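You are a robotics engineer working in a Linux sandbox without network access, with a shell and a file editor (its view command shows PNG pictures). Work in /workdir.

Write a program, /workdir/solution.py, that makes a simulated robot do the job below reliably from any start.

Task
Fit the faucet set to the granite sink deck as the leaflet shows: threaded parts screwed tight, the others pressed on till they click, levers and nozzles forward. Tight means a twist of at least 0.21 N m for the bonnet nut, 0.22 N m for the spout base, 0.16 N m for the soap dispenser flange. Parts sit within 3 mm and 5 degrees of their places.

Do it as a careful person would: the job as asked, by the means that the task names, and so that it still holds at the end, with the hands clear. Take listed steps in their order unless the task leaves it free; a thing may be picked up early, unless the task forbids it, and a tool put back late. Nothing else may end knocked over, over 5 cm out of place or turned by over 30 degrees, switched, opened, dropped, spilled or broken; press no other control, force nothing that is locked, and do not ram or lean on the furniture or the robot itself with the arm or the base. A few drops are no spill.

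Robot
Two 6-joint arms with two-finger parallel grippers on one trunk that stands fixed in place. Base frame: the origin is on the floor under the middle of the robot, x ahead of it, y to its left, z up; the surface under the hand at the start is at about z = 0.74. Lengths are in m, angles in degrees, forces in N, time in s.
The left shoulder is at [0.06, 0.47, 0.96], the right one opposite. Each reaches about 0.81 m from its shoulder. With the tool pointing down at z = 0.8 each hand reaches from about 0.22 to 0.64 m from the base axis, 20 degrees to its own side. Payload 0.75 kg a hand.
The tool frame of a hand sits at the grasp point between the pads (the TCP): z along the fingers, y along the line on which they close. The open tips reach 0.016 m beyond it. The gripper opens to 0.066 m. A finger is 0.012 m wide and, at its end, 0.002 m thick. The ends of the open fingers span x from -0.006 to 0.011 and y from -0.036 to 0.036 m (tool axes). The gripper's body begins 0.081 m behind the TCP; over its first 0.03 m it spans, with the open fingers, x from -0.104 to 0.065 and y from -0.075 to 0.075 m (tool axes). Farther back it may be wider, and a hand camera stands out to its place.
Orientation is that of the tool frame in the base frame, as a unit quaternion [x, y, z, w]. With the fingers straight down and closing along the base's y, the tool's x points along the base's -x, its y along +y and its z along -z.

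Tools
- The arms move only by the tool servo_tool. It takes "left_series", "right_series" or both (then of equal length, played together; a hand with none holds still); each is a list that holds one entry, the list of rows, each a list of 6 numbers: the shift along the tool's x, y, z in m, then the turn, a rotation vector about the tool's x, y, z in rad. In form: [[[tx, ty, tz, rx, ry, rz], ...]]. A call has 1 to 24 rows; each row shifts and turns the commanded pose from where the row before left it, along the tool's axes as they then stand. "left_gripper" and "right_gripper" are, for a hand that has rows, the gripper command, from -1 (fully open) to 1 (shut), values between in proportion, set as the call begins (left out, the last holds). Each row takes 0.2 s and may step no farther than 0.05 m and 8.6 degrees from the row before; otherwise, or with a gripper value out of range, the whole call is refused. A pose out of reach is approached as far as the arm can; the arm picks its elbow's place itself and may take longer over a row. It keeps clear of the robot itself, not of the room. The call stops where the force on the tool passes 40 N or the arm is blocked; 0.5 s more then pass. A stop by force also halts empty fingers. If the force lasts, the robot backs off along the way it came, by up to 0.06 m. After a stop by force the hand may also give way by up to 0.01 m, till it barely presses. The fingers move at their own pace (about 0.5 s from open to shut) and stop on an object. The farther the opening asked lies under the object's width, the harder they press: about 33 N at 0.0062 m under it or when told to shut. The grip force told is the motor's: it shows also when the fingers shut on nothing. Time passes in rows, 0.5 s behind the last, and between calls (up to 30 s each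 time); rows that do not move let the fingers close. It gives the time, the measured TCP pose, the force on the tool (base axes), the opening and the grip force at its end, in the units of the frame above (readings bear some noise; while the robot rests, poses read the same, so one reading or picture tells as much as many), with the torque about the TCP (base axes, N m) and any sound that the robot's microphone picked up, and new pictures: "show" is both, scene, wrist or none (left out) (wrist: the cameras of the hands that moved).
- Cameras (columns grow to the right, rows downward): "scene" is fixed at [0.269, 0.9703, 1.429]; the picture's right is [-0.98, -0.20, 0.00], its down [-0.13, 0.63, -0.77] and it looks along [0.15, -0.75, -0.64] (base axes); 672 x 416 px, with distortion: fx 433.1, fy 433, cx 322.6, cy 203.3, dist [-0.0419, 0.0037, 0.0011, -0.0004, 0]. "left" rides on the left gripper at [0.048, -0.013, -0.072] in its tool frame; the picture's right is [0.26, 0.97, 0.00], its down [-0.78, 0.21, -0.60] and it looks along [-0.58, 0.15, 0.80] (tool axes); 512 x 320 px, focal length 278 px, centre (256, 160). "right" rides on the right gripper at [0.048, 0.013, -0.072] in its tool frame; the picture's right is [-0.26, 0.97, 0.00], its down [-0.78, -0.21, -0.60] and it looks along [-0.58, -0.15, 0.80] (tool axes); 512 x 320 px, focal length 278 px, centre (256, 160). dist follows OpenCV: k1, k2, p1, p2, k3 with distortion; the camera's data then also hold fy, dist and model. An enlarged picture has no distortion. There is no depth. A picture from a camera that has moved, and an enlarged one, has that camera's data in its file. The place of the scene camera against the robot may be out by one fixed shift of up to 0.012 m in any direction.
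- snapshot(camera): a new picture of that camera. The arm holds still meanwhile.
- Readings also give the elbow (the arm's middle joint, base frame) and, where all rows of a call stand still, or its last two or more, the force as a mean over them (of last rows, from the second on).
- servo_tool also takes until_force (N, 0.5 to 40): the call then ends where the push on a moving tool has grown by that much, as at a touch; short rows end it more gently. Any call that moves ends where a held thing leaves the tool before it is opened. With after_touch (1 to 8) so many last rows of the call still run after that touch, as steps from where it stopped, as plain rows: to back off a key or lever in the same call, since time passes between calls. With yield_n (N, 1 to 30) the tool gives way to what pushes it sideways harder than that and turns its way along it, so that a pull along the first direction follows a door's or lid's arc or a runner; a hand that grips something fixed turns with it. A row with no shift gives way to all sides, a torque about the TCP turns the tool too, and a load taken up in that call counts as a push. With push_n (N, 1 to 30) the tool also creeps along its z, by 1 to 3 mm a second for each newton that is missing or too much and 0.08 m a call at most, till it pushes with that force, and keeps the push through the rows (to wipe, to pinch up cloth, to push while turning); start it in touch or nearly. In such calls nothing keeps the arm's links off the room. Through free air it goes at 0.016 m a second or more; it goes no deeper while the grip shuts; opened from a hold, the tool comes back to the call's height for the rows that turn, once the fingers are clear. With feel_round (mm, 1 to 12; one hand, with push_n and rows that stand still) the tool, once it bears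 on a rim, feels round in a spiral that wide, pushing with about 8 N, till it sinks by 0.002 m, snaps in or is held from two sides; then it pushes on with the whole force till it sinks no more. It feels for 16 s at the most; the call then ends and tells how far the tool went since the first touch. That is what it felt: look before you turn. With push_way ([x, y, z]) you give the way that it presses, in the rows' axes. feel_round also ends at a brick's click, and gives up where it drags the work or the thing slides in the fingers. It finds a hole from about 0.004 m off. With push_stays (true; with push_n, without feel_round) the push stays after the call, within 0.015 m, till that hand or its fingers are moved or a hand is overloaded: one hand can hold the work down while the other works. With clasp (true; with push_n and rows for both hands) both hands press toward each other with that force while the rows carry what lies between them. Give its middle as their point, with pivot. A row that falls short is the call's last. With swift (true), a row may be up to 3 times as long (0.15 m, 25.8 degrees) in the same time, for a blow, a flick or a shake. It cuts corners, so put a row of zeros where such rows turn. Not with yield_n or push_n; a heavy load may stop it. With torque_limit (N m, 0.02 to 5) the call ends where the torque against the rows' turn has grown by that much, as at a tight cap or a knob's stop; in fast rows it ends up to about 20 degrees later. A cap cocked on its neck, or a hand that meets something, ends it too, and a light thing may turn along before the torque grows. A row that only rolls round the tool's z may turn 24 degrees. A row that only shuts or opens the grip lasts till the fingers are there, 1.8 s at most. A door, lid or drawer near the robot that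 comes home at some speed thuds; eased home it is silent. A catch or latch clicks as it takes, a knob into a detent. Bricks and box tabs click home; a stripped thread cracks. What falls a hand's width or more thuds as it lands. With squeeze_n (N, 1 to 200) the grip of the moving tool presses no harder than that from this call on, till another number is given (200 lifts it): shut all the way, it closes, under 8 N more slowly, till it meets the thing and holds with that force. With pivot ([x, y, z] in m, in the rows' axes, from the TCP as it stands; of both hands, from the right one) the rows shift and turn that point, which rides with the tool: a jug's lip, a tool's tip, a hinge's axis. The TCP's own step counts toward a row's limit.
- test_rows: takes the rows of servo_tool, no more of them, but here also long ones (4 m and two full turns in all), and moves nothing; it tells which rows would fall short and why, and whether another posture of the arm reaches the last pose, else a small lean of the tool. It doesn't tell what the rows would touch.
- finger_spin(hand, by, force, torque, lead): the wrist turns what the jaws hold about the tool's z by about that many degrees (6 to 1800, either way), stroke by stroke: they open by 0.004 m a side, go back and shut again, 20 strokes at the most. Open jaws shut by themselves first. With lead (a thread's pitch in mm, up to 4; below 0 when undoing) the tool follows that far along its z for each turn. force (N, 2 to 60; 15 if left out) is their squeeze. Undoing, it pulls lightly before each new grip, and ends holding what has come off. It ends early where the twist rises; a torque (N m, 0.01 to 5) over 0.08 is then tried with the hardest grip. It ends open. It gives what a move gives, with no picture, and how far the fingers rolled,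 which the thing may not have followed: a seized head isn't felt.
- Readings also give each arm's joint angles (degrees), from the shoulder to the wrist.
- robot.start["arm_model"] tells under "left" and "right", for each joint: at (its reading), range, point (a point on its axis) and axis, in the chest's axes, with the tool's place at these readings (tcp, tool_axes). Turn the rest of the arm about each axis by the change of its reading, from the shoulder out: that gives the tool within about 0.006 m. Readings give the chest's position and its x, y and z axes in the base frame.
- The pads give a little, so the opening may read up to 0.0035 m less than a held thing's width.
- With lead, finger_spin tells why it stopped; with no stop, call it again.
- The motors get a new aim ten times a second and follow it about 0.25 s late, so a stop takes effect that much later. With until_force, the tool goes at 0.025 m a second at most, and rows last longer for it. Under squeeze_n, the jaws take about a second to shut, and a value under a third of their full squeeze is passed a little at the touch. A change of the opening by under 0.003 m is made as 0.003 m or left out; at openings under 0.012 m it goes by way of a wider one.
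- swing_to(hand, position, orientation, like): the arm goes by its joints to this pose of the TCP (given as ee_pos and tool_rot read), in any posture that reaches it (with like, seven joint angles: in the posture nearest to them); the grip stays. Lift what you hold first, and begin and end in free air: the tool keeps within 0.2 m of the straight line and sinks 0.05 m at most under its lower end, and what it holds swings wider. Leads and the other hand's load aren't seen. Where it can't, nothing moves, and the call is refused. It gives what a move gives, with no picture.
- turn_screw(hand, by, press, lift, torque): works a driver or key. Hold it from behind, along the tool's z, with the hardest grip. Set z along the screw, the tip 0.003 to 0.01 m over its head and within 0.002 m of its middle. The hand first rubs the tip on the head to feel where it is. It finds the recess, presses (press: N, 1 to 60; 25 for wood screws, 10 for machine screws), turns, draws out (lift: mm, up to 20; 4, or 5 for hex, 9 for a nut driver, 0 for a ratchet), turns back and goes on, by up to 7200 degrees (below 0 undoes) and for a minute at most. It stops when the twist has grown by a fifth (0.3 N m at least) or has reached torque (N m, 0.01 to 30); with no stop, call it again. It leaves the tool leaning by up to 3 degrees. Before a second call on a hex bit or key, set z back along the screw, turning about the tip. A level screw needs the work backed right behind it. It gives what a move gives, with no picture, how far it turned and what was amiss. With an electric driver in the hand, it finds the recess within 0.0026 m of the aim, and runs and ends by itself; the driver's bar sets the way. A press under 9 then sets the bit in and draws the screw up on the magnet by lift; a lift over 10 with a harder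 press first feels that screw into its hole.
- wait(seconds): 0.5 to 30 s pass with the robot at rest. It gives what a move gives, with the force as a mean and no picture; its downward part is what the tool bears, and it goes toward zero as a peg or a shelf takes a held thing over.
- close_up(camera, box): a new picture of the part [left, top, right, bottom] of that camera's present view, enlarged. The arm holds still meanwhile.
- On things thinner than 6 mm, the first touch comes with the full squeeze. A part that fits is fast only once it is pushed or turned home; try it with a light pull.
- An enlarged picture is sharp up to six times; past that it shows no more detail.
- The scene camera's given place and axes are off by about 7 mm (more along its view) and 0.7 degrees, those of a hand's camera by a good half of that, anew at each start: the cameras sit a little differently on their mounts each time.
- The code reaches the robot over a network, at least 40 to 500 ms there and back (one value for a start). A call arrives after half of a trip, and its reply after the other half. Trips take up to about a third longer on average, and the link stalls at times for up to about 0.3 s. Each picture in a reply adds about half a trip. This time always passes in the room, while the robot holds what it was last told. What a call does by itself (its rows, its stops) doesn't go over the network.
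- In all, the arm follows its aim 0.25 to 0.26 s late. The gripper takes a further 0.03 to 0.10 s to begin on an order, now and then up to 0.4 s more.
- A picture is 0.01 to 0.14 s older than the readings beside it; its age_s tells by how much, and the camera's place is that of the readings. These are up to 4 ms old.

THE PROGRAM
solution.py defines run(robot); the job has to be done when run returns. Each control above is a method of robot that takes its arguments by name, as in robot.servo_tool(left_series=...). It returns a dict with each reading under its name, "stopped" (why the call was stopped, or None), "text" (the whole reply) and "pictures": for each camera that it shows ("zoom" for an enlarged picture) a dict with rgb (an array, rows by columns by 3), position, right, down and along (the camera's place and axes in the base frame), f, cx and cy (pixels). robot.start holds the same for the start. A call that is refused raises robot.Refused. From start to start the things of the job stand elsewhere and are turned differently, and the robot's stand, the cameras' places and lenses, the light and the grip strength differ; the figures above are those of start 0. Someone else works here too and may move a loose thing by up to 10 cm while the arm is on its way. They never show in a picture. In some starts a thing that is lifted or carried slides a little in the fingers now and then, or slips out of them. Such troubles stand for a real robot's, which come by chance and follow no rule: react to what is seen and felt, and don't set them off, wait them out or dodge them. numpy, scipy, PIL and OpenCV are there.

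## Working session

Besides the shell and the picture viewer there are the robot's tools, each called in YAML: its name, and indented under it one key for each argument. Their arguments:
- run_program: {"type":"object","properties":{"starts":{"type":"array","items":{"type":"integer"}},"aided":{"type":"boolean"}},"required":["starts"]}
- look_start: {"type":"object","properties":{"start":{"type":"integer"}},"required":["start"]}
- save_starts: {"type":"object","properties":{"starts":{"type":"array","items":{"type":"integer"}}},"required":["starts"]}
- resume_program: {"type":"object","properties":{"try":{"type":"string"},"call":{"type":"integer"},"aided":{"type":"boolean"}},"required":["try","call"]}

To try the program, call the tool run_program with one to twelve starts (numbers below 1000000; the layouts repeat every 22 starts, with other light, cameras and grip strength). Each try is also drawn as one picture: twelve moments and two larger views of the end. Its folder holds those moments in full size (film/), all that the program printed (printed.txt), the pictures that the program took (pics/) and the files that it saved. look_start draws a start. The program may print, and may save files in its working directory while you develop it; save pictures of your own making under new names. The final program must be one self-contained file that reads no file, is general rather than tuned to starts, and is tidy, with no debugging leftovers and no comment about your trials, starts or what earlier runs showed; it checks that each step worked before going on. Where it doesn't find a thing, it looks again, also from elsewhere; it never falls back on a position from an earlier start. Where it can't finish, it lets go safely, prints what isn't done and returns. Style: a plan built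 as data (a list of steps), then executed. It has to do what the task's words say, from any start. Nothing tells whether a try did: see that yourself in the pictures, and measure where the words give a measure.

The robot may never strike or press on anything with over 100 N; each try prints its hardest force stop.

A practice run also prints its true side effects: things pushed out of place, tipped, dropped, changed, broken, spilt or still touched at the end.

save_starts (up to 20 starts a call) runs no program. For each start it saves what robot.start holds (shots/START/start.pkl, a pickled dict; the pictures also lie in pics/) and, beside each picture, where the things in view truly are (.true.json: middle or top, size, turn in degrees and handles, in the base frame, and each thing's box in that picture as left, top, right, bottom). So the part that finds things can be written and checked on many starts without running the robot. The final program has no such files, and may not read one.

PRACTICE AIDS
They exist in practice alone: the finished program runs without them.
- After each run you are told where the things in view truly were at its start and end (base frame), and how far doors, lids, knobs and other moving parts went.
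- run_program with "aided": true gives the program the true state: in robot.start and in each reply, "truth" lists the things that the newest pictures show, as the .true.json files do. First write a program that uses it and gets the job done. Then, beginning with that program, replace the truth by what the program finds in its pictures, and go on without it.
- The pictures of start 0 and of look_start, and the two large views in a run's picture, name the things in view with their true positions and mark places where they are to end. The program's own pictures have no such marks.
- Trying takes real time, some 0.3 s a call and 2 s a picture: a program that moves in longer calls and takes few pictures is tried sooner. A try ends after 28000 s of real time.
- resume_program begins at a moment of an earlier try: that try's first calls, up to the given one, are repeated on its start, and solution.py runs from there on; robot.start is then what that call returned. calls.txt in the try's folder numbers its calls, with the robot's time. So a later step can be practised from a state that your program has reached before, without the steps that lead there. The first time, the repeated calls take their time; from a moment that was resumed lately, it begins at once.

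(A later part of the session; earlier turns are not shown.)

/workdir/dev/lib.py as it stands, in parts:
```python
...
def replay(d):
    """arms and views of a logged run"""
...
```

```bash
cd /workdir; cat src/00_head.py src/10_arm.py
```

```text
"""Fits the faucet set to the granite sink deck.

The robot first calibrates both arms and hand cameras from overlapping pictures of the table, and finds
the deck and the parts by matching shape models to those pictures. It then works through PLAN. Each part
is looked at again, grasped with a tool tilt that can reach its station, measured in the fingers, pressed
or screwed home, and checked. Lengths are in m and angles in rad, unless a name says otherwise.
"""
import itertools
import math
from dataclasses import dataclass, field

import cv2
import numpy as np
from scipy import ndimage
from scipy.optimize import linear_sum_assignment
from scipy.spatial.transform import Rotation

MM = 0.001
DEG = math.pi / 180
UP = np.array([0.0, 0.0, 1.0])


class Failed(Exception):
    """A step did not work."""


# ---------------------------------------------------------------- poses (4 x 4 matrices)

def turn(axis, angle):
    """Pose that turns about x (0), y (1) or z (2); the angle may be an array."""
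    angle = np.asarray(angle, float)
    pose = np.broadcast_to(np.eye(4), angle.shape + (4, 4)).copy()
    i, j = (axis + 1) % 3, (axis + 2) % 3
    pose[..., i, i] = pose[..., j, j] = np.cos(angle)
    pose[..., j, i] = np.sin(angle)
    pose[..., i, j] = -np.sin(angle)
    return pose


def shift(x=0.0, y=0.0, z=0.0):
    offset = np.stack(np.broadcast_arrays(x, y, z), -1)
    pose = np.broadcast_to(np.eye(4), offset.shape[:-1] + (4, 4)).copy()
    pose[..., :3, 3] = offset
    return pose


def from_step(step):
    """Pose from six numbers: a shift and a rotation vector."""
    pose = shift(*step[:3])
    pose[:3, :3] = Rotation.from_rotvec(step[3:]).as_matrix()
    return pose


def to_step(pose):
    return np.r_[pose[:3, 3], Rotation.from_matrix(pose[:3, :3]).as_rotvec()]


def inverse(pose):
    return np.linalg.inv(pose)


def apply(pose, points):
    return points @ np.swapaxes(pose[..., :3, :3], -1, -2) + pose[..., None, :3, 3]


def unit(vectors):
    return vectors / np.maximum(np.linalg.norm(vectors, axis=-1, keepdims=True), 1e-12)


def wrap(angle, period=2 * math.pi):
    return (angle + period / 2) % period - period / 2


def heading(pose):
    return math.atan2(pose[1, 0], pose[0, 0])


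def angle_between(a, b):
    return math.acos(np.clip(unit(a) @ unit(b), -1, 1))


def hand_down(yaw, tilt):
    """Tool orientation: fingers down, then leaning by tilt so that they point along the bearing yaw."""
    return turn(2, yaw) @ turn(1, math.pi - np.asarray(tilt))
# ---------------------------------------------------------------- arms

GRIP_OPEN = 0.066
STILL = [0.0] * 6


class Arm:
    """One arm. Joint vectors are true angles: the readings plus the calibrated offsets and sag."""

    def __init__(self, robot, name):
        self.robot, self.name = robot, name
        self.side = 1 if name == "left" else -1
        model = robot.start["arm_model"][name]
        self.used = [i for i, (low, high) in enumerate(model["range"]) if high > low]
        self.signs = np.array([-self.side, 1, 1, -self.side, 1, -self.side])
        self.limits = np.radians(model["range"])[self.used] + np.array([5, -5]) * DEG
        shoulder, elbow, wrist = np.array(model["point"])[self.used][[1, 2, 4]]
        self.shoulder = shoulder + robot.start["chest position"]
        self.upper = np.linalg.norm(elbow - shoulder)
        self.fore = np.linalg.norm(wrist - elbow)
        self.hand = np.linalg.norm(model["tcp"] - wrist)
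        self.crank = angle_between(elbow - shoulder, UP) - model["at"][self.used[1]] * DEG
        self.errors = np.zeros(len(ERROR_SPREAD))
        self.note(robot.start)
        self.aim = self.chain(self.read)[-1]
        self.aim_known = False
        self.grip = -1.0

    # -- kinematics

    def chain(self, q):
        """Frames of the six joints and of the tool; q may be an array of joint vectors."""
        q = np.moveaxis(np.asarray(q), -1, 0)
        base = shift(*self.shoulder) @ turn(2, q[0])
        upper = base @ turn(1, q[1])
        elbow = upper @ shift(self.upper * math.sin(self.crank), 0, self.upper * math.cos(self.crank)) @ turn(1, q[2])
        fore = elbow @ shift(z=self.fore) @ turn(2, q[3])
        wrist = fore @ turn(1, q[4])
        roll = wrist @ turn(2, q[5])
        return base, upper, elbow, fore, wrist, roll, roll @ shift(z=self.hand)

    def solve(self, tool, near=None):
        """Joint angles for tool poses (NaN where out of reach), with the wrist posture closest to near."""
        wrist = tool[..., :3, 3] - self.hand * tool[..., :3, 2] - self.shoulder
        cosine = ((wrist ** 2).sum(-1) - self.upper ** 2 - self.fore ** 2) / (2 * self.upper * self.fore)
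        bend = np.arccos(np.where(np.abs(cosine) <= 1, cosine, np.nan))
        bearing = np.arctan2(wrist[..., 1], wrist[..., 0])
        lean = (np.arctan2(np.hypot(wrist[..., 0], wrist[..., 1]), wrist[..., 2])
                - np.arctan2(self.fore * np.sin(bend), self.upper + self.fore * np.cos(bend)))
        rest = turn(1, -lean - bend) @ turn(2, -bearing) @ tool
        q = np.stack([bearing, lean - self.crank, bend + self.crank, np.arctan2(rest[..., 1, 2], rest[..., 0, 2]),
                      np.arccos(np.clip(rest[..., 2, 2], -1, 1)), np.arctan2(rest[..., 2, 1], -rest[..., 2, 0])], -1)
        flipped = wrap(q * [1, 1, 1, 1, -1, 1] + [0, 0, 0, math.pi, 0, math.pi])
        if near is None:
            flip = np.abs(q[..., 3]) > 115 * DEG
        else:
            flip = np.abs(wrap(flipped - near)[..., 3]) < np.abs(wrap(q - near)[..., 3])
        return np.where(flip[..., None], flipped, q)

    def comfortable(self, q):
        """Within the joint limits, and away from the stretched elbow and the straight wrist."""
        inside = ((q > self.limits[:, 0]) & (q < self.limits[:, 1])).all(-1)
        return inside & (q[..., 2] > self.crank + 18 * DEG) & (q[..., 2] < 155 * DEG) & (np.abs(q[..., 4]) > 14 * DEG)

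    def axes(self, q):
        frames = self.chain(q)
        return (np.array([frame[:3, 3] for frame in frames[:6]]),
                np.array([frame[:3, k] for frame, k in zip(frames, (2, 1, 1, 2, 1, 2))]), frames[-1])

    def loads(self, q):
        """Rough torque of the arm's own weight on each joint (N m)."""
        pivots, axes, tool = self.axes(q)
        weights = [(1, (pivots[1] + pivots[2]) / 2, 8.0), (2, (pivots[2] + pivots[4]) / 2, 8.0),
                   (5, pivots[4] + 0.09 * tool[:3, 2] - 0.01 * tool[:3, 0], 9.0)]
        return np.array([sum(axes[j] @ np.cross(middle - pivots[j], -weight * UP)
                             for link, middle, weight in weights if link >= j) for j in range(6)])

    def reading_error(self, read):
        loads = self.loads(read)
        return self.errors[:6] + self.errors[6:12] * loads + self.errors[12:18] * np.tanh(loads / 0.05)

    @property
    def q(self):
        return self.read + self.reading_error(self.read)

    @property
    def pose(self):
        return self.chain(self.q)[-1]

    # -- motion

    def note(self, reply):
        """Takes over the readings of a reply."""
        self.reply = reply
        tool = shift(*reply[self.name + "_ee_pos"])
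        tool[:3, :3] = Rotation.from_quat(reply[self.name + "_tool_rot"]).as_matrix()
        coarse = np.radians(reply[self.name + "_joint angles"])[self.used] * self.signs
        pivots, axes, rough = self.axes(coarse)
        moves = np.cross(axes, rough[:3, 3] - pivots).T
        self.read = coarse + moves.T @ np.linalg.solve(moves @ moves.T + 0.01 * np.eye(3), tool[:3, 3] - rough[:3, 3])
        self.force = np.array(reply.get(self.name + "_mean force", reply[self.name + "_wrist_force"]))
        self.torque = np.array(reply[self.name + "_torque"])
        self.gap = reply[self.name + "_finger_gap"]
        return reply

    def aim_for(self, q):
        """The pose to command so that the soft joints, coming from above, settle at q."""
        read = q - self.reading_error(q - self.errors[:6])
        return self.chain(read + (np.array([0, 0.4, 0.2, 0, 0, 0]) - self.loads(q) * [0, 0.1, 0.1, 0.5, 0.5, 0]) * DEG)[-1]

    def play(self, aims, rest=2, **options):
        """Sends commanded poses as rows; the options go with the last call."""
        rows = [to_step(inverse(a) @ b).tolist() for a, b in zip([self.aim] + aims, aims)] + [STILL] * rest
        for first in range(-(-len(rows) % 24), len(rows), 24):
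            last = first + 24 >= len(rows)
            extra = options if last else {}
            reply = self.note(self.robot.servo_tool(**{self.name + "_series": [rows[max(first, 0):first + 24]],
                                                       self.name + "_gripper": self.grip}, **extra))
            if reply["stopped"] or "out of reach" in reply["text"]:
                self.aim, self.aim_known = self.aim_for(self.q), False
                return reply
        self.aim = aims[-1] if aims else self.aim
        return reply

    def follow(self, path, pace=1.0, **options):
        """Moves through joint vectors, joint by joint in straight lines."""
        aims, start = [], self.solve(self.aim, self.read)
        if np.isnan(start).any():
            start = self.read
        for q in path:
            end = self.solve(self.aim_for(q), q)
            for count in itertools.count(1):
                leg = self.chain(np.linspace(start, end, count + 1))[-1]
                steps = np.array([to_step(step) for step in inverse(leg[:-1]) @ leg[1:]])
                if (np.linalg.norm(steps[:, :3], axis=1).max() < 0.044 * pace
                        and np.linalg.norm(steps[:, 3:], axis=1).max() < 8 * DEG * pace):
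                    break
            aims += list(leg[1:])
            start = end
        return self.play(aims, **options)

    def swing(self, q):
        """Goes to q by the joints, which also makes the commanded pose known again."""
        aim = self.aim_for(q)
        like = np.zeros(7)
        like[self.used] = np.degrees(q * self.signs)
        self.note(self.robot.swing_to(hand=self.name, position=aim[:3, 3].tolist(), like=like.tolist(),
                                      orientation=Rotation.from_matrix(aim[:3, :3]).as_quat().tolist()))
        self.aim, self.aim_known = aim, True

    def set_gap(self, gap):
        self.grip = float(np.clip(1 - 2 * gap / GRIP_OPEN, -1, 1))
```

```bash
cd /workdir; cat src/20_view.py src/25_tmp.py dev/lib.py solution.py
```

```text
# ---------------------------------------------------------------- pictures and self-calibration

# Unknown errors of one arm and their likely size: joint offsets, sag under load, play, camera shift and turn.
ERROR_SPREAD = np.r_[np.array([3, 3, 3, 4, 4, 4]) * DEG, np.array([1e-3, 0.1, 0.1, 0.2, 0.2, 1e-3]) * DEG,
                     np.array([1e-3, 0.1, 1e-3, 0.1, 0.1, 0.1]) * DEG, [3 * MM] * 3, [0.5 * DEG] * 3]


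class View:
    """A picture from a hand camera, with the camera's true place."""

    def __init__(self, arm, picture):
        self.arm, self.read, self.gap = arm, arm.read.copy(), arm.gap
        self.rgb = np.ascontiguousarray(picture["rgb"])
        self.focal = picture["f"]
        self.centre = np.array([picture["cx"], picture["cy"]]) - 0.5
        self.size = np.array(self.rgb.shape[1::-1])
        given = shift(*picture["position"])
        given[:3, :3] = Rotation.from_matrix(np.array([picture[k] for k in ("right", "down", "along")]).T).as_matrix()
        self.mount = inverse(arm.chain(self.read)[-1]) @ given
        self.locate()

    def locate(self):
        """Places the camera by the arm's present calibration."""
        self.q = self.read + self.arm.reading_error(self.read)
        self.tool = self.arm.chain(self.q)[-1]
        self.pose = self.tool @ self.mount @ from_step(self.arm.errors[18:])
        self.eye = self.pose[:3, 3]

    def project(self, points):
        """Pixels and depths of points."""
        local = (points - self.eye) @ self.pose[:3, :3]
        depth = np.maximum(local[..., 2], 1e-3)
        return local[..., :2] / depth[..., None] * self.focal + self.centre, depth

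    def rays(self, pixels):
        flat = (pixels - self.centre) / self.focal
        return np.concatenate([flat, np.ones_like(flat[..., :1])], -1) @ self.pose[:3, :3].T

    def sensitivity(self):
        """Shift and turn of the camera for a unit of each error of its arm (6 x errors)."""
        pivots, axes, _ = self.arm.axes(self.q)
        joints = np.vstack([np.cross(axes, self.eye - pivots).T, axes.T])
        loads = self.arm.loads(self.read)
        return np.hstack([joints, joints * loads, joints * np.tanh(loads / 0.05), np.kron(np.eye(2), self.pose[:3, :3])])


class Calibration:
    """Finds the errors of both arms by bundle adjustment of the features that their pictures share."""

    def __init__(self, arms):
        self.arms, self.views, self.features, self.links = arms, [], [], []
        self.sift = cv2.SIFT_create(900, contrastThreshold=0.02, enable_precise_upscale=True)
        self.points = np.zeros((0, 3))

    def add(self, view):
        spots, marks = self.sift.detectAndCompute(cv2.cvtColor(view.rgb, cv2.COLOR_RGB2GRAY), view.clear.astype(np.uint8))
        if len(spots) < 20:
            return
        flat = (np.array([spot.pt for spot in spots]) - view.centre) / view.focal
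        marks = np.sqrt(marks / marks.sum(1, keepdims=True))
        for index, (other, (other_flat, other_marks)) in enumerate(zip(self.views, self.features)):
            if view.pose[:3, 2] @ other.pose[:3, 2] < 0.6 or np.linalg.norm(view.eye - other.eye) > 0.4:
                continue
            likeness = marks @ other_marks.T
            best = likeness.argmax(1)
            first, second = np.sqrt(np.maximum(2 + 2 * np.partition(-likeness, 1, axis=1)[:, :2], 0)).T
            mine = np.flatnonzero((first < 0.78 * second) & (likeness.argmax(0)[best] == np.arange(len(best))))
            if len(mine) < 14:
                continue
            _, agree = cv2.findEssentialMat(flat[mine], other_flat[best[mine]], np.eye(3), cv2.RANSAC, 0.999, 0.8 / view.focal)
            if agree is not None and agree.sum() >= 12:
                self.links += [((len(self.views), a), (index, best[a])) for a in mine[agree[:, 0] > 0]]
        self.views.append(view)
        self.features.append((flat, marks))

    def tracks(self):
        """Lists of (view, feature) that show one point."""
        groups = {}
        for a, b in self.links:
            first, second = groups.setdefault(a, [a]), groups.setdefault(b, [b])
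            if first is not second:
                first += second
                groups.update((member, first) for member in second)
        return [group for member, group in groups.items()
                if member == group[0] and len({view for view, _ in group}) == len(group) >= 3]

    def adjust(self, rounds=40):
        """Returns the number of sightings that agree to a pixel."""
        tracks = self.tracks()
        if not tracks:
            return 0
        seen_in = np.array([view for track in tracks for view, _ in track])
        point_of = np.repeat(np.arange(len(tracks)), [len(track) for track in tracks])
        flat = np.array([self.features[view][0][feature] for track in tracks for view, feature in track])
        focal, count, points = self.views[0].focal, len(ERROR_SPREAD), None
        stiffness = np.tile(ERROR_SPREAD, 2) ** -2.0

        def per_point(values):
            return np.add.reduceat(values, np.flatnonzero(np.diff(point_of, prepend=-1)))

        for step in range(rounds):
            poses = np.array([view.pose for view in self.views])[seen_in]
            eyes, axes = poses[:, :3, 3], poses[:, :3, :3]
            if points is None:
                rays = (axes @ np.c_[flat, np.ones(len(flat))][..., None])[..., 0]
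                reach = np.clip((TABLE + 0.04 - eyes[:, 2]) / np.minimum(rays[:, 2], -0.2), 0.1, 0.6)
                points = per_point(eyes + rays * reach[:, None]) / np.bincount(point_of)[:, None]
            offsets = points[point_of] - eyes
            local = (offsets[:, None] @ axes)[:, 0]
            depth = np.maximum(local[:, 2:], 0.03)
            miss = (local[:, :2] / depth - flat) * focal
            distance = np.linalg.norm(miss, axis=1)
            weight = 1 / np.hypot(1, distance / max(0.6, 30 * 0.8 ** step))
            by_point = (np.swapaxes(axes[:, :, :2], 1, 2) - (local[:, :2] / depth)[..., None] * axes[:, None, :, 2])
            by_point *= (focal * weight / depth[:, 0])[:, None, None]
            by_camera = np.concatenate([-by_point, np.cross(by_point, offsets[:, None])], 2)
            effects = np.zeros((len(self.views), 6, 2 * count))
            for effect, view in zip(effects, self.views):
                first = self.arms.index(view.arm) * count
                effect[:, first:first + count] = view.sensitivity()
            by_error = by_camera @ effects[seen_in]
            miss *= weight[:, None]
            across = np.swapaxes(by_point, 1, 2)
            softness = np.linalg.inv(per_point(across @ by_point) + np.eye(3) * (1 + 1e3 * 0.7 ** step))
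            coupling, pull = per_point(across @ by_error), per_point(across @ miss[..., None])
            rows, carried = by_error.reshape(-1, 2 * count), (softness @ coupling).reshape(-1, 2 * count)
            errors = np.concatenate([arm.errors for arm in self.arms])
            change = -np.linalg.solve(rows.T @ rows - coupling.reshape(-1, 2 * count).T @ carried + np.diag(stiffness),
                                      rows.T @ miss.ravel() - carried.T @ pull.ravel() + stiffness * errors)
            points = points - (softness @ (pull + coupling @ change[:, None]))[..., 0]
            for arm, values in zip(self.arms, (errors + change).reshape(2, count)):
                arm.errors = values
            for view in self.views:
                view.locate()
        self.points = points[per_point(1 * (distance < 1)) >= 3]
        return int((distance < 1).sum())
TABLE=0.74
def _clear(v):
    m=np.ones((320,512),np.uint8)
    P=np.array([[0,65],[175,65],[165,120],[60,320],[0,320]]);Q=np.array([[325,125],[512,160],[512,320],[350,320]])
    if v.arm.name=='right': P[:,0]=512-P[:,0];Q[:,0]=512-Q[:,0]
    cv2.fillPoly(m,[P,Q],0);return m>0
View.clear=property(_clear)
"""loads src/*.py into one namespace, plus dev helpers"""
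import glob,pickle,sys,time,json
for _f in sorted(glob.glob('/workdir/src/*.py')): exec(compile(open(_f).read(),_f,'exec'))
np.set_printoptions(suppress=True, precision=4, linewidth=200)
from PIL import Image
sys.path.insert(0,'/workdir/dev')
from base import Log,load
class Fake:
    def __init__(s,start): s.start=start
def replay(d):
    """arms and views of a logged run"""
    L=load(d);rb=Fake(L[0][2]);arms=[Arm(rb,'left'),Arm(rb,'right')];A={a.name:a for a in arms};V=[];tag=None;cam=None
    for i,(n,k,r) in enumerate(L):
        if n=='note':
            if k=='tag': tag=r
            continue
        if 'left_ee_pos' in r:
            for a in arms: a.note(r)
        for c,p in r['pictures'].items():
            h=k.get('camera') if c=='zoom' else c
            if h in A:
                v=View(A[h],p);v.zoom=c=='zoom';v.tag=tag;v.truth=r.get('truth');v.i=i;V.append(v)
    return arms,V,L
import sys; sys.path.insert(0,'/workdir/dev')
from lib import *
def run(robot):
    robot=Log(robot); rng=np.random.default_rng(3); out=open('out.txt','w')
    arms=[Arm(robot,'left'),Arm(robot,'right')]
    things={}
    def learn(r):
        for t in r['truth']: things[(t['name'],round(t['centre'][1],2))]=t
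    learn(robot.start)
    T={t['name']:t for t in robot.start['truth']};deck=T['granite sink deck'];spout=np.array(T['gooseneck spout']['centre'])
    def park(a): a.follow([a.solve(shift(.22,.55*a.side,1.12)@hand_down(0,0))])
    def safe(a,q):
        for x in np.linspace(a.q,q,12):
            p=a.chain(x)[-1][:3,3]
            if p[2]<.89 or p[0]>deck['centre'][0]-(.04 if p[2]>.98 else .12) or (p[2]<1.03 and np.linalg.norm(p[:2]-spout[:2])<.2): return False
        return True
    def goto(a,q):
        if safe(a,q): a.follow([q],rest=4)
        else:
            up=lambda T:shift(0,0,1.06-T[2,3])@T
            m=a.solve(shift(.3,.25*a.side,1.08)@hand_down(-.5*a.side,0.1))
            a.follow([m,q],rest=4)
    def shot(a):
        r=a.note(robot.servo_tool(**{a.name+'_series':[[STILL]]},show='wrist'));learn(r);return View(a,r['pictures'][a.name])
    for a in arms: a.swing(a.solve(shift(.22,.55*a.side,1.12)@hand_down(0,0)))
    cal=Calibration(arms);mount={}
    def view_of(a,P,tilt,dist):
        for k in range(400):
            R=hand_down(rng.uniform(-150,150)*DEG,rng.uniform(*tilt)*DEG)@turn(0,rng.uniform(-12,12)*DEG)
            d=R[:3,:3]@unit(np.array([-.48,.13*a.side,.86]) if k%2 else np.array([-.65,.13*a.side,.75]))
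            eye=P-d*rng.uniform(*dist);Tt=shift(*(eye-R[:3,:3]@[.048,-.013*a.side,-.072]))@R;q=a.solve(Tt)
            p=Tt[:3,3]
            if a.comfortable(q) and p[2]>.91 and .15<p[0]<deck['centre'][0]-(.05 if p[2]>1 else .14) and p[1]*a.side>-.15 and q[2]<140*DEG and abs(q[0])<100*DEG and (p[2]>1.04 or np.linalg.norm(p[:2]-spout[:2])>.22): return q
    robot.note('tag','cal')
    for a in arms:
        for i in range(26):
            P=np.array([deck['centre'][0]-rng.uniform(0,.1),deck['centre'][1]+rng.uniform(-.25,.25),.78])
            q=view_of(a,P,[(-35,-10),(-10,15),(15,45)][i%3],(.25,.45))
            if q is None: continue
            goto(a,q);cal.add(shot(a))
        park(a)
    print(cal.adjust(),[a.errors for a in arms],file=out)
    u=np.array([math.cos(deck['yaw']*DEG),math.sin(deck['yaw']*DEG),0])
    jobs=[(t['name'],np.array(t['centre']),max(t['size'])) for t in things.values() if 'deck' not in t['name']]
    jobs+=[(f'station{k}',np.array(deck['centre'])+u*(-.2+.08*k)+[0,0,.025],.07) for k in range(6)]
    print([j[0] for j in jobs],file=out)
    for a in arms:
        for n,P,size in jobs:
            if (P[1]>0.03)!=(a.side>0): continue
            for tilt,dist in(((25,45),(.25,.5)),((10,35),(.22,.4)),((-25,5),(.22,.35))):
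                q=view_of(a,P,tilt,dist)
                if q is None: print('no view',n,file=out);continue
                goto(a,q);robot.note('tag','cal');v=shot(a);c,d=v.project(P);h=max(27,.65*size*v.focal/d)
                robot.note('tag',(n,P));box=[int(c[0]-1.6*h),int(c[1]-h),int(c[0]+1.6*h),int(c[1]+h)]
                try: robot.close_up(camera=a.name,box=np.clip(box,0,[512,320,512,320]).tolist())
                except robot.Refused as e: print(e,file=out)
        park(a)
    L,R=arms
    for a,b in((L,R),(R,L)):
        b.follow([b.solve(shift(.33,-.2*a.side,1.08)@hand_down(75*DEG*a.side,55*DEG)@turn(2,0))],rest=3)
        for gap,yaw in((.066,0),(.066,-90),(.066,90),(.066,45),(.02,0),(.0,-45))[:6 if a is L else 2]:
            a.set_gap(gap);a.follow([a.solve(shift(.36,.14*a.side,.98)@hand_down(yaw*DEG*a.side,0))],rest=4)
            robot.note('tag',('gripper',a.name,a.read.copy(),a.gap));shot(b)
        a.set_gap(.066);park(a);park(b)
    robot.note('things',things)
```

```bash
cd /workdir; cat dev/base.py; ls runs/010_start1 runs/010_start1/pics | head -30; cat runs/010_start1/out.txt; ls tmp | head -80; cat shots/1/pics/000_scene.true.json 2>/dev/null | head -c 3500
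```

```text
import numpy as np, pickle, math
from scipy.spatial.transform import Rotation as Rot
np.set_printoptions(suppress=True, precision=4, linewidth=200)
DOWN=Rot.from_quat([0,1,0,0]).as_matrix()
def rz(d): return Rot.from_euler('z',d,degrees=True).as_matrix()
def ry(d): return Rot.from_euler('y',d,degrees=True).as_matrix()
def rx(d): return Rot.from_euler('x',d,degrees=True).as_matrix()
def ori(yaw=0,pitch=0,roll=0): return rz(yaw)@ry(-pitch)@rx(roll)@DOWN
class Log:
    """wraps robot and logs all replies"""
    def __init__(s,robot):
        s.r=robot; s.start=robot.start; s.Refused=robot.Refused; s.f=open('log.pkl','wb'); s.n=0
        pickle.dump(('start',{},robot.start),s.f); s.f.flush()
    def __getattr__(s,name):
        def call(**k):
            r=getattr(s.r,name)(**k); s.n+=1
            pickle.dump((name,k,r),s.f); s.f.flush()
            return r
        return call
    def note(s,tag,data):
        pickle.dump(('note',tag,data),s.f); s.f.flush()
def load(d):
    L=[]
    with open(d+'/log.pkl','rb') as f:
        while True:
            try: L.append(pickle.load(f))
            except EOFError: return L
class Arm:
    def __init__(s,robot,h):
        s.robot=robot;s.h=h;s.take(robot.start);s.cp=s.p.copy();s.cR=s.R.copy()
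    def take(s,r):
        h=s.h; s.last=r
        s.p=np.array(r[h+'_ee_pos']);s.R=Rot.from_quat(r[h+'_tool_rot']).as_matrix();s.q=np.array(r[h+'_joint angles']);s.F=np.array(r[h+'_wrist_force']);s.gap=r[h+'_finger_gap']
        return r
    def swing(s,p,R,**k):
        r=s.take(s.robot.swing_to(hand=s.h,position=[float(x) for x in p],orientation=[float(x) for x in Rot.from_matrix(R).as_quat()],**k)); s.cp=np.array(p,float);s.cR=R.copy(); return r
    def go(s,p,R=None,step=0.04,rest=1,**k):
        p=np.array(p,float); R=s.cR if R is None else R
        w=Rot.from_matrix(s.cR.T@R).as_rotvec()
        n=int(max(1,math.ceil(np.linalg.norm(p-s.cp)/step),math.ceil(np.degrees(np.linalg.norm(w))/8)))
        rows=[];Rc=s.cR.copy();d=(p-s.cp)/n
        for i in range(n):
            rows.append([*map(float,Rc.T@d),*map(float,w/n)]);Rc=Rc@Rot.from_rotvec(w/n).as_matrix()
        rows+=[[0.]*6]*rest
        for i in range(0,len(rows),24):
            r=s.take(s.robot.servo_tool(**{s.h+'_series':[rows[i:i+24]]},**k))
            if r['stopped']: print('STOP',r['stopped'])
        s.cp=p;s.cR=R.copy(); return r
runs/010_start1:
calls.txt
film
film.png
log.pkl
out.txt
pics
printed.txt
solution.py

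runs/010_start1/pics:
000_left.json
000_left.png
000_right.json
000_right.png
000_scene.json
000_scene.png
005_left.json
005_left.png
008_left.json
008_left.png
011_left.json
011_left.png
013_left.json
013_left.png
017_left.json
017_left.png
020_left.json
020_left.png
023_left.json
7104 [array([-0.0096,  0.0195,  0.0025,  0.0563,  0.0374,  0.0227,  0.    , -0.0006, -0.0015,  0.0021,  0.0018, -0.    ,  0.    ,  0.    ,  0.    , -0.0003, -0.0002, -0.0007, -0.    ,  0.0007,  0.0001,
       -0.0013, -0.0054, -0.0017]), array([ 0.0107,  0.0109, -0.0016, -0.0044, -0.0066,  0.0329,  0.    , -0.0002,  0.0002,  0.0028, -0.0002,  0.    ,  0.    ,  0.    , -0.    , -0.0002,  0.0015,  0.0006, -0.0006, -0.0011,  0.0005,
        0.005 , -0.0091, -0.0062])]
['red faucet cartridge', 'handle escutcheon', 'blue faucet cartridge', 'handle escutcheon', 'spout gasket', 'soap pump', 'side sprayer', 'bonnet nut', 'hot lever handle', 'red index button', 'bonnet nut', 'cold lever handle', 'blue index button', 'spout base', 'gooseneck spout', 'station0', 'station1', 'station2', 'station3', 'station4', 'station5']
no view soap pump
no view soap pump
a.png
a.py
cal0.py
fit.py
o2
scene0.png
scene12.png
scene18.png
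scene6.png
sheet.py
tr.py
{"time_s": 0.0, "things": [{"name": "granite sink deck", "centre": [0.626, 0.106, 0.791], "size": [0.48, 0.11, 0.102], "yaw": -91.0, "tilt": 0, "foot_top_z": [0.74, 0.842], "box": [348, 115, 429, 249]}, {"name": "red faucet cartridge", "centre": [0.556, -0.235, 0.796], "size": [0.023, 0.023, 0.056], "yaw": -91.0, "tilt": 0, "foot_top_z": [0.768, 0.824], "box": [385, 272, 398, 292]}, {"name": "handle escutcheon", "centre": [0.396, 0.408, 0.758], "size": [0.05, 0.05, 0.036], "yaw": 118.0, "tilt": 0, "foot_top_z": [0.74, 0.776], "box": [273, 122, 291, 140]}, {"name": "blue faucet cartridge", "centre": [0.555, -0.291, 0.796], "size": [0.023, 0.023, 0.056], "yaw": -91.0, "tilt": 0, "foot_top_z": [0.768, 0.824], "box": [393, 296, 405, 317]}, {"name": "handle escutcheon", "centre": [0.435, -0.36, 0.758], "size": [0.05, 0.05, 0.036], "yaw": -175.0, "tilt": 0, "foot_top_z": [0.74, 0.776], "box": [325, 347, 355, 381]}, {"name": "spout gasket", "centre": [0.439, -0.26, 0.787], "size": [0.052, 0.052, 0.003], "yaw": -91.0, "tilt": 0, "foot_top_z": [0.786, 0.789], "box": [319, 293, 348, 316]}, {"name": "soap pump", "centre": [0.735, -0.301, 0.748], "size": [0.022, 0.022, 0.078], "yaw": -171.0, "tilt": 81, "foot_top_z": [0.729, 0.768], "box": [476, 295, 498, 333]}, {"name": "side sprayer", "centre": [0.478, 0.211, 0.754], "size": [0.03, 0.052, 0.111], "yaw": -79.0, "tilt": 89, "foot_top_z": [0.737, 0.77], "box": [298, 159, 339, 180]}, {"name": "bonnet nut", "centre": [0.366, 0.273, 0.748], "size": [0.032, 0.037, 0.016], "yaw": -64.0, "tilt": 0, "foot_top_z": [0.74, 0.756], "box": [269, 154, 281, 166]}, {"name": "hot lever handle", "centre": [0.489, 0.269, 0.756], "size": [0.03, 0.079, 0.032], "yaw": -88.0, "tilt": 0, "foot_top_z": [0.74, 0.772], "box": [304, 146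, 332, 162]}, {"name": "red index button", "centre": [0.5, -0.233, 0.779], "size": [0.022, 0.022, 0.019], "yaw": -91.0, "tilt": 0, "foot_top_z": [0.77, 0.789], "box": [356, 285, 369, 297]}, {"name": "bonnet nut", "centre": [0.501, 0.094, 0.748], "size": [0.032, 0.037, 0.016], "yaw": 143.0, "tilt": 0, "foot_top_z": [0.74, 0.756], "box": [326, 190, 341, 202]}, {"name": "cold lever handle", "centre": [0.4, -0.049, 0.756], "size": [0.03, 0.079, 0.032], "yaw": -63.0, "tilt": 0, "foot_top_z": [0.74, 0.772], "box": [284, 225, 316, 246]}, {"name": "blue index button", "centre": [0.499, -0.289, 0.779], "size": [0.022, 0.022, 0.019], "yaw": -91.0, "tilt": 0, "foot_top_z": [0.77, 0.789], "box": [362, 309, 375, 321]}, {"name": "spout base", "centre": [0.455, -0.155, 0.76], "size": [0.052, 0.052, 0.04], "yaw": 161.0, "tilt": 0, "foot_top_z": [0.74, 0.78], "box": [319, 258, 344, 286]}, {"name": "gooseneck spout", "centre": [0.676, 0.423, 0.848], "size": [0.027, 0.136, 0.202], "yaw": -90.0, "tilt": 1, "foot_top_z": [0.745, 0.951], "handles": [[0.73, 0.423, 0.848]], "box": [351, 63, 395, 116]}]}
```

View /workdir/start0/pics/000_scene.png

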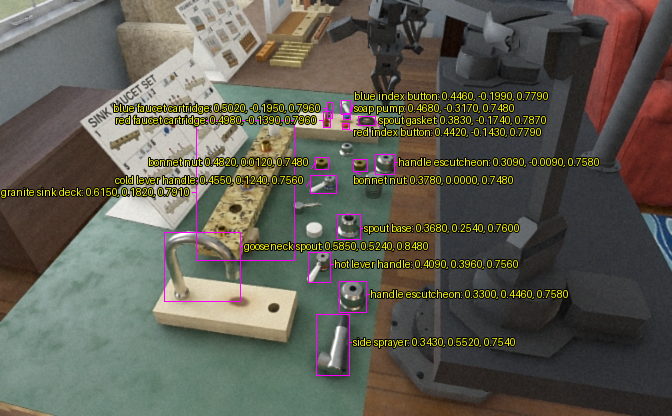

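```bash
cd /workdir; cat > tmp/sheet10.py <<'E'
import sys; sys.path.insert(0,'/workdir/dev')
from lib import *
arms,V,L=replay('runs/010_start1')
Z=[v for v in V if v.zoom]
print(len(V),len(Z))
for i,v in enumerate(Z): print(i,v.tag[0],v.arm.name,v.rgb.shape,round(v.focal),end=' | ')
def sheet(vs,fn,cols=3,w=512,h=320):
    rows=(len(vs)+cols-1)//cols
    S=np.zeros((rows*h,cols*w,3),np.uint8)
    for i,v in enumerate(vs):
        im=cv2.resize(v.rgb,(w,h)); cv2.putText(im,f'{Z.index(v) if v in Z else ""} {v.tag[0]}',(3,14),0,.45,(255,255,0),1)
        S[i//cols*h:i//cols*h+h,i%cols*w:i%cols*w+w]=im
    Image.fromarray(S).save(fn)
for k in range(0,len(Z),12): sheet(Z[k:k+12],f'tmp/z{k//12}.png')
G=[v for v in V if v.tag and v.tag[0]=='gripper'];sheet(G,'tmp/g.png')
E
python3 tmp/sheet10.py
```

```text
174 61
0 handle escutcheon left (320, 512, 3) 1634 | 1 handle escutcheon left (320, 512, 3) 1645 | 2 handle escutcheon left (320, 512, 3) 1559 | 3 side sprayer left (320, 512, 3) 1045 | 4 side sprayer left (320, 512, 3) 711 | 5 side sprayer left (320, 512, 3) 535 | 6 bonnet nut left (320, 512, 3) 1645 | 7 bonnet nut left (320, 512, 3) 1645 | 8 bonnet nut left (320, 512, 3) 1634 | 9 hot lever handle left (320, 512, 3) 1457 | 10 hot lever handle left (320, 512, 3) 945 | 11 hot lever handle left (320, 512, 3) 998 | 12 bonnet nut left (320, 512, 3) 1645 | 13 bonnet nut left (320, 512, 3) 1645 | 14 bonnet nut left (320, 512, 3) 1634 | 15 gooseneck spout left (320, 512, 3) 596 | 16 gooseneck spout left (320, 512, 3) 462 | 17 gooseneck spout left (320, 512, 3) 398 | 18 station0 left (320, 512, 3) 1410 | 19 station0 left (320, 512, 3) 1269 | 20 station0 left (320, 512, 3) 1195 | 21 station1 left (320, 512, 3) 1436 | 22 station1 left (320, 512, 3) 1388 | 23 station1 left (320, 512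, 3) 1119 | 24 station2 left (320, 512, 3) 1288 | 25 station2 left (320, 512, 3) 1137 | 26 station2 left (320, 512, 3) 1154 | 27 station3 left (320, 512, 3) 1139 | 28 station3 left (320, 512, 3) 1326 | 29 station3 left (320, 512, 3) 1139 | 30 red faucet cartridge right (320, 512, 3) 1645 | 31 red faucet cartridge right (320, 512, 3) 1215 | 32 red faucet cartridge right (320, 512, 3) 1154 | 33 blue faucet cartridge right (320, 512, 3) 1634 | 34 blue faucet cartridge right (320, 512, 3) 1532 | 35 blue faucet cartridge right (320, 512, 3) 1422 | 36 handle escutcheon right (320, 512, 3) 1634 | 37 handle escutcheon right (320, 512, 3) 1645 | 38 handle escutcheon right (320, 512, 3) 1587 | 39 spout gasket right (320, 512, 3) 1645 | 40 spout gasket right (320, 512, 3) 1645 | 41 spout gasket right (320, 512, 3) 1408 | 42 soap pump right (320, 512, 3) 1436 | 43 red index button right (320, 512, 3) 1634 | 44 red index button right (320, 512, 3) 1645 | 45 red index button right (320, 512, 3) 1634 | 46 cold lever handle right (320, 512, 3) 1215 | 47 cold lever handle right (320, 512, 3) 1033 | 48 cold lever handle right (320, 512, 3) 888 | 49 blue index button right (320, 512, 3) 1634 | 50 blue index button right (320, 512, 3) 1645 | 51 blue index button right (320, 512, 3) 1645 | 52 spout base right (320, 512, 3) 1645 | 53 spout base right (320, 512, 3) 1597 | 54 spout base right (320, 512, 3) 1433 | 55 station4 right (320, 512, 3) 1634 | 56 station4 right (320, 512, 3) 998 | 57 station4 right (320, 512, 3) 1137 | 58 station5 right (320, 512, 3) 1346 | 59 station5 right (320, 512, 3) 1185 | 60 station5 right (320, 512, 3) 1205 | 
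```

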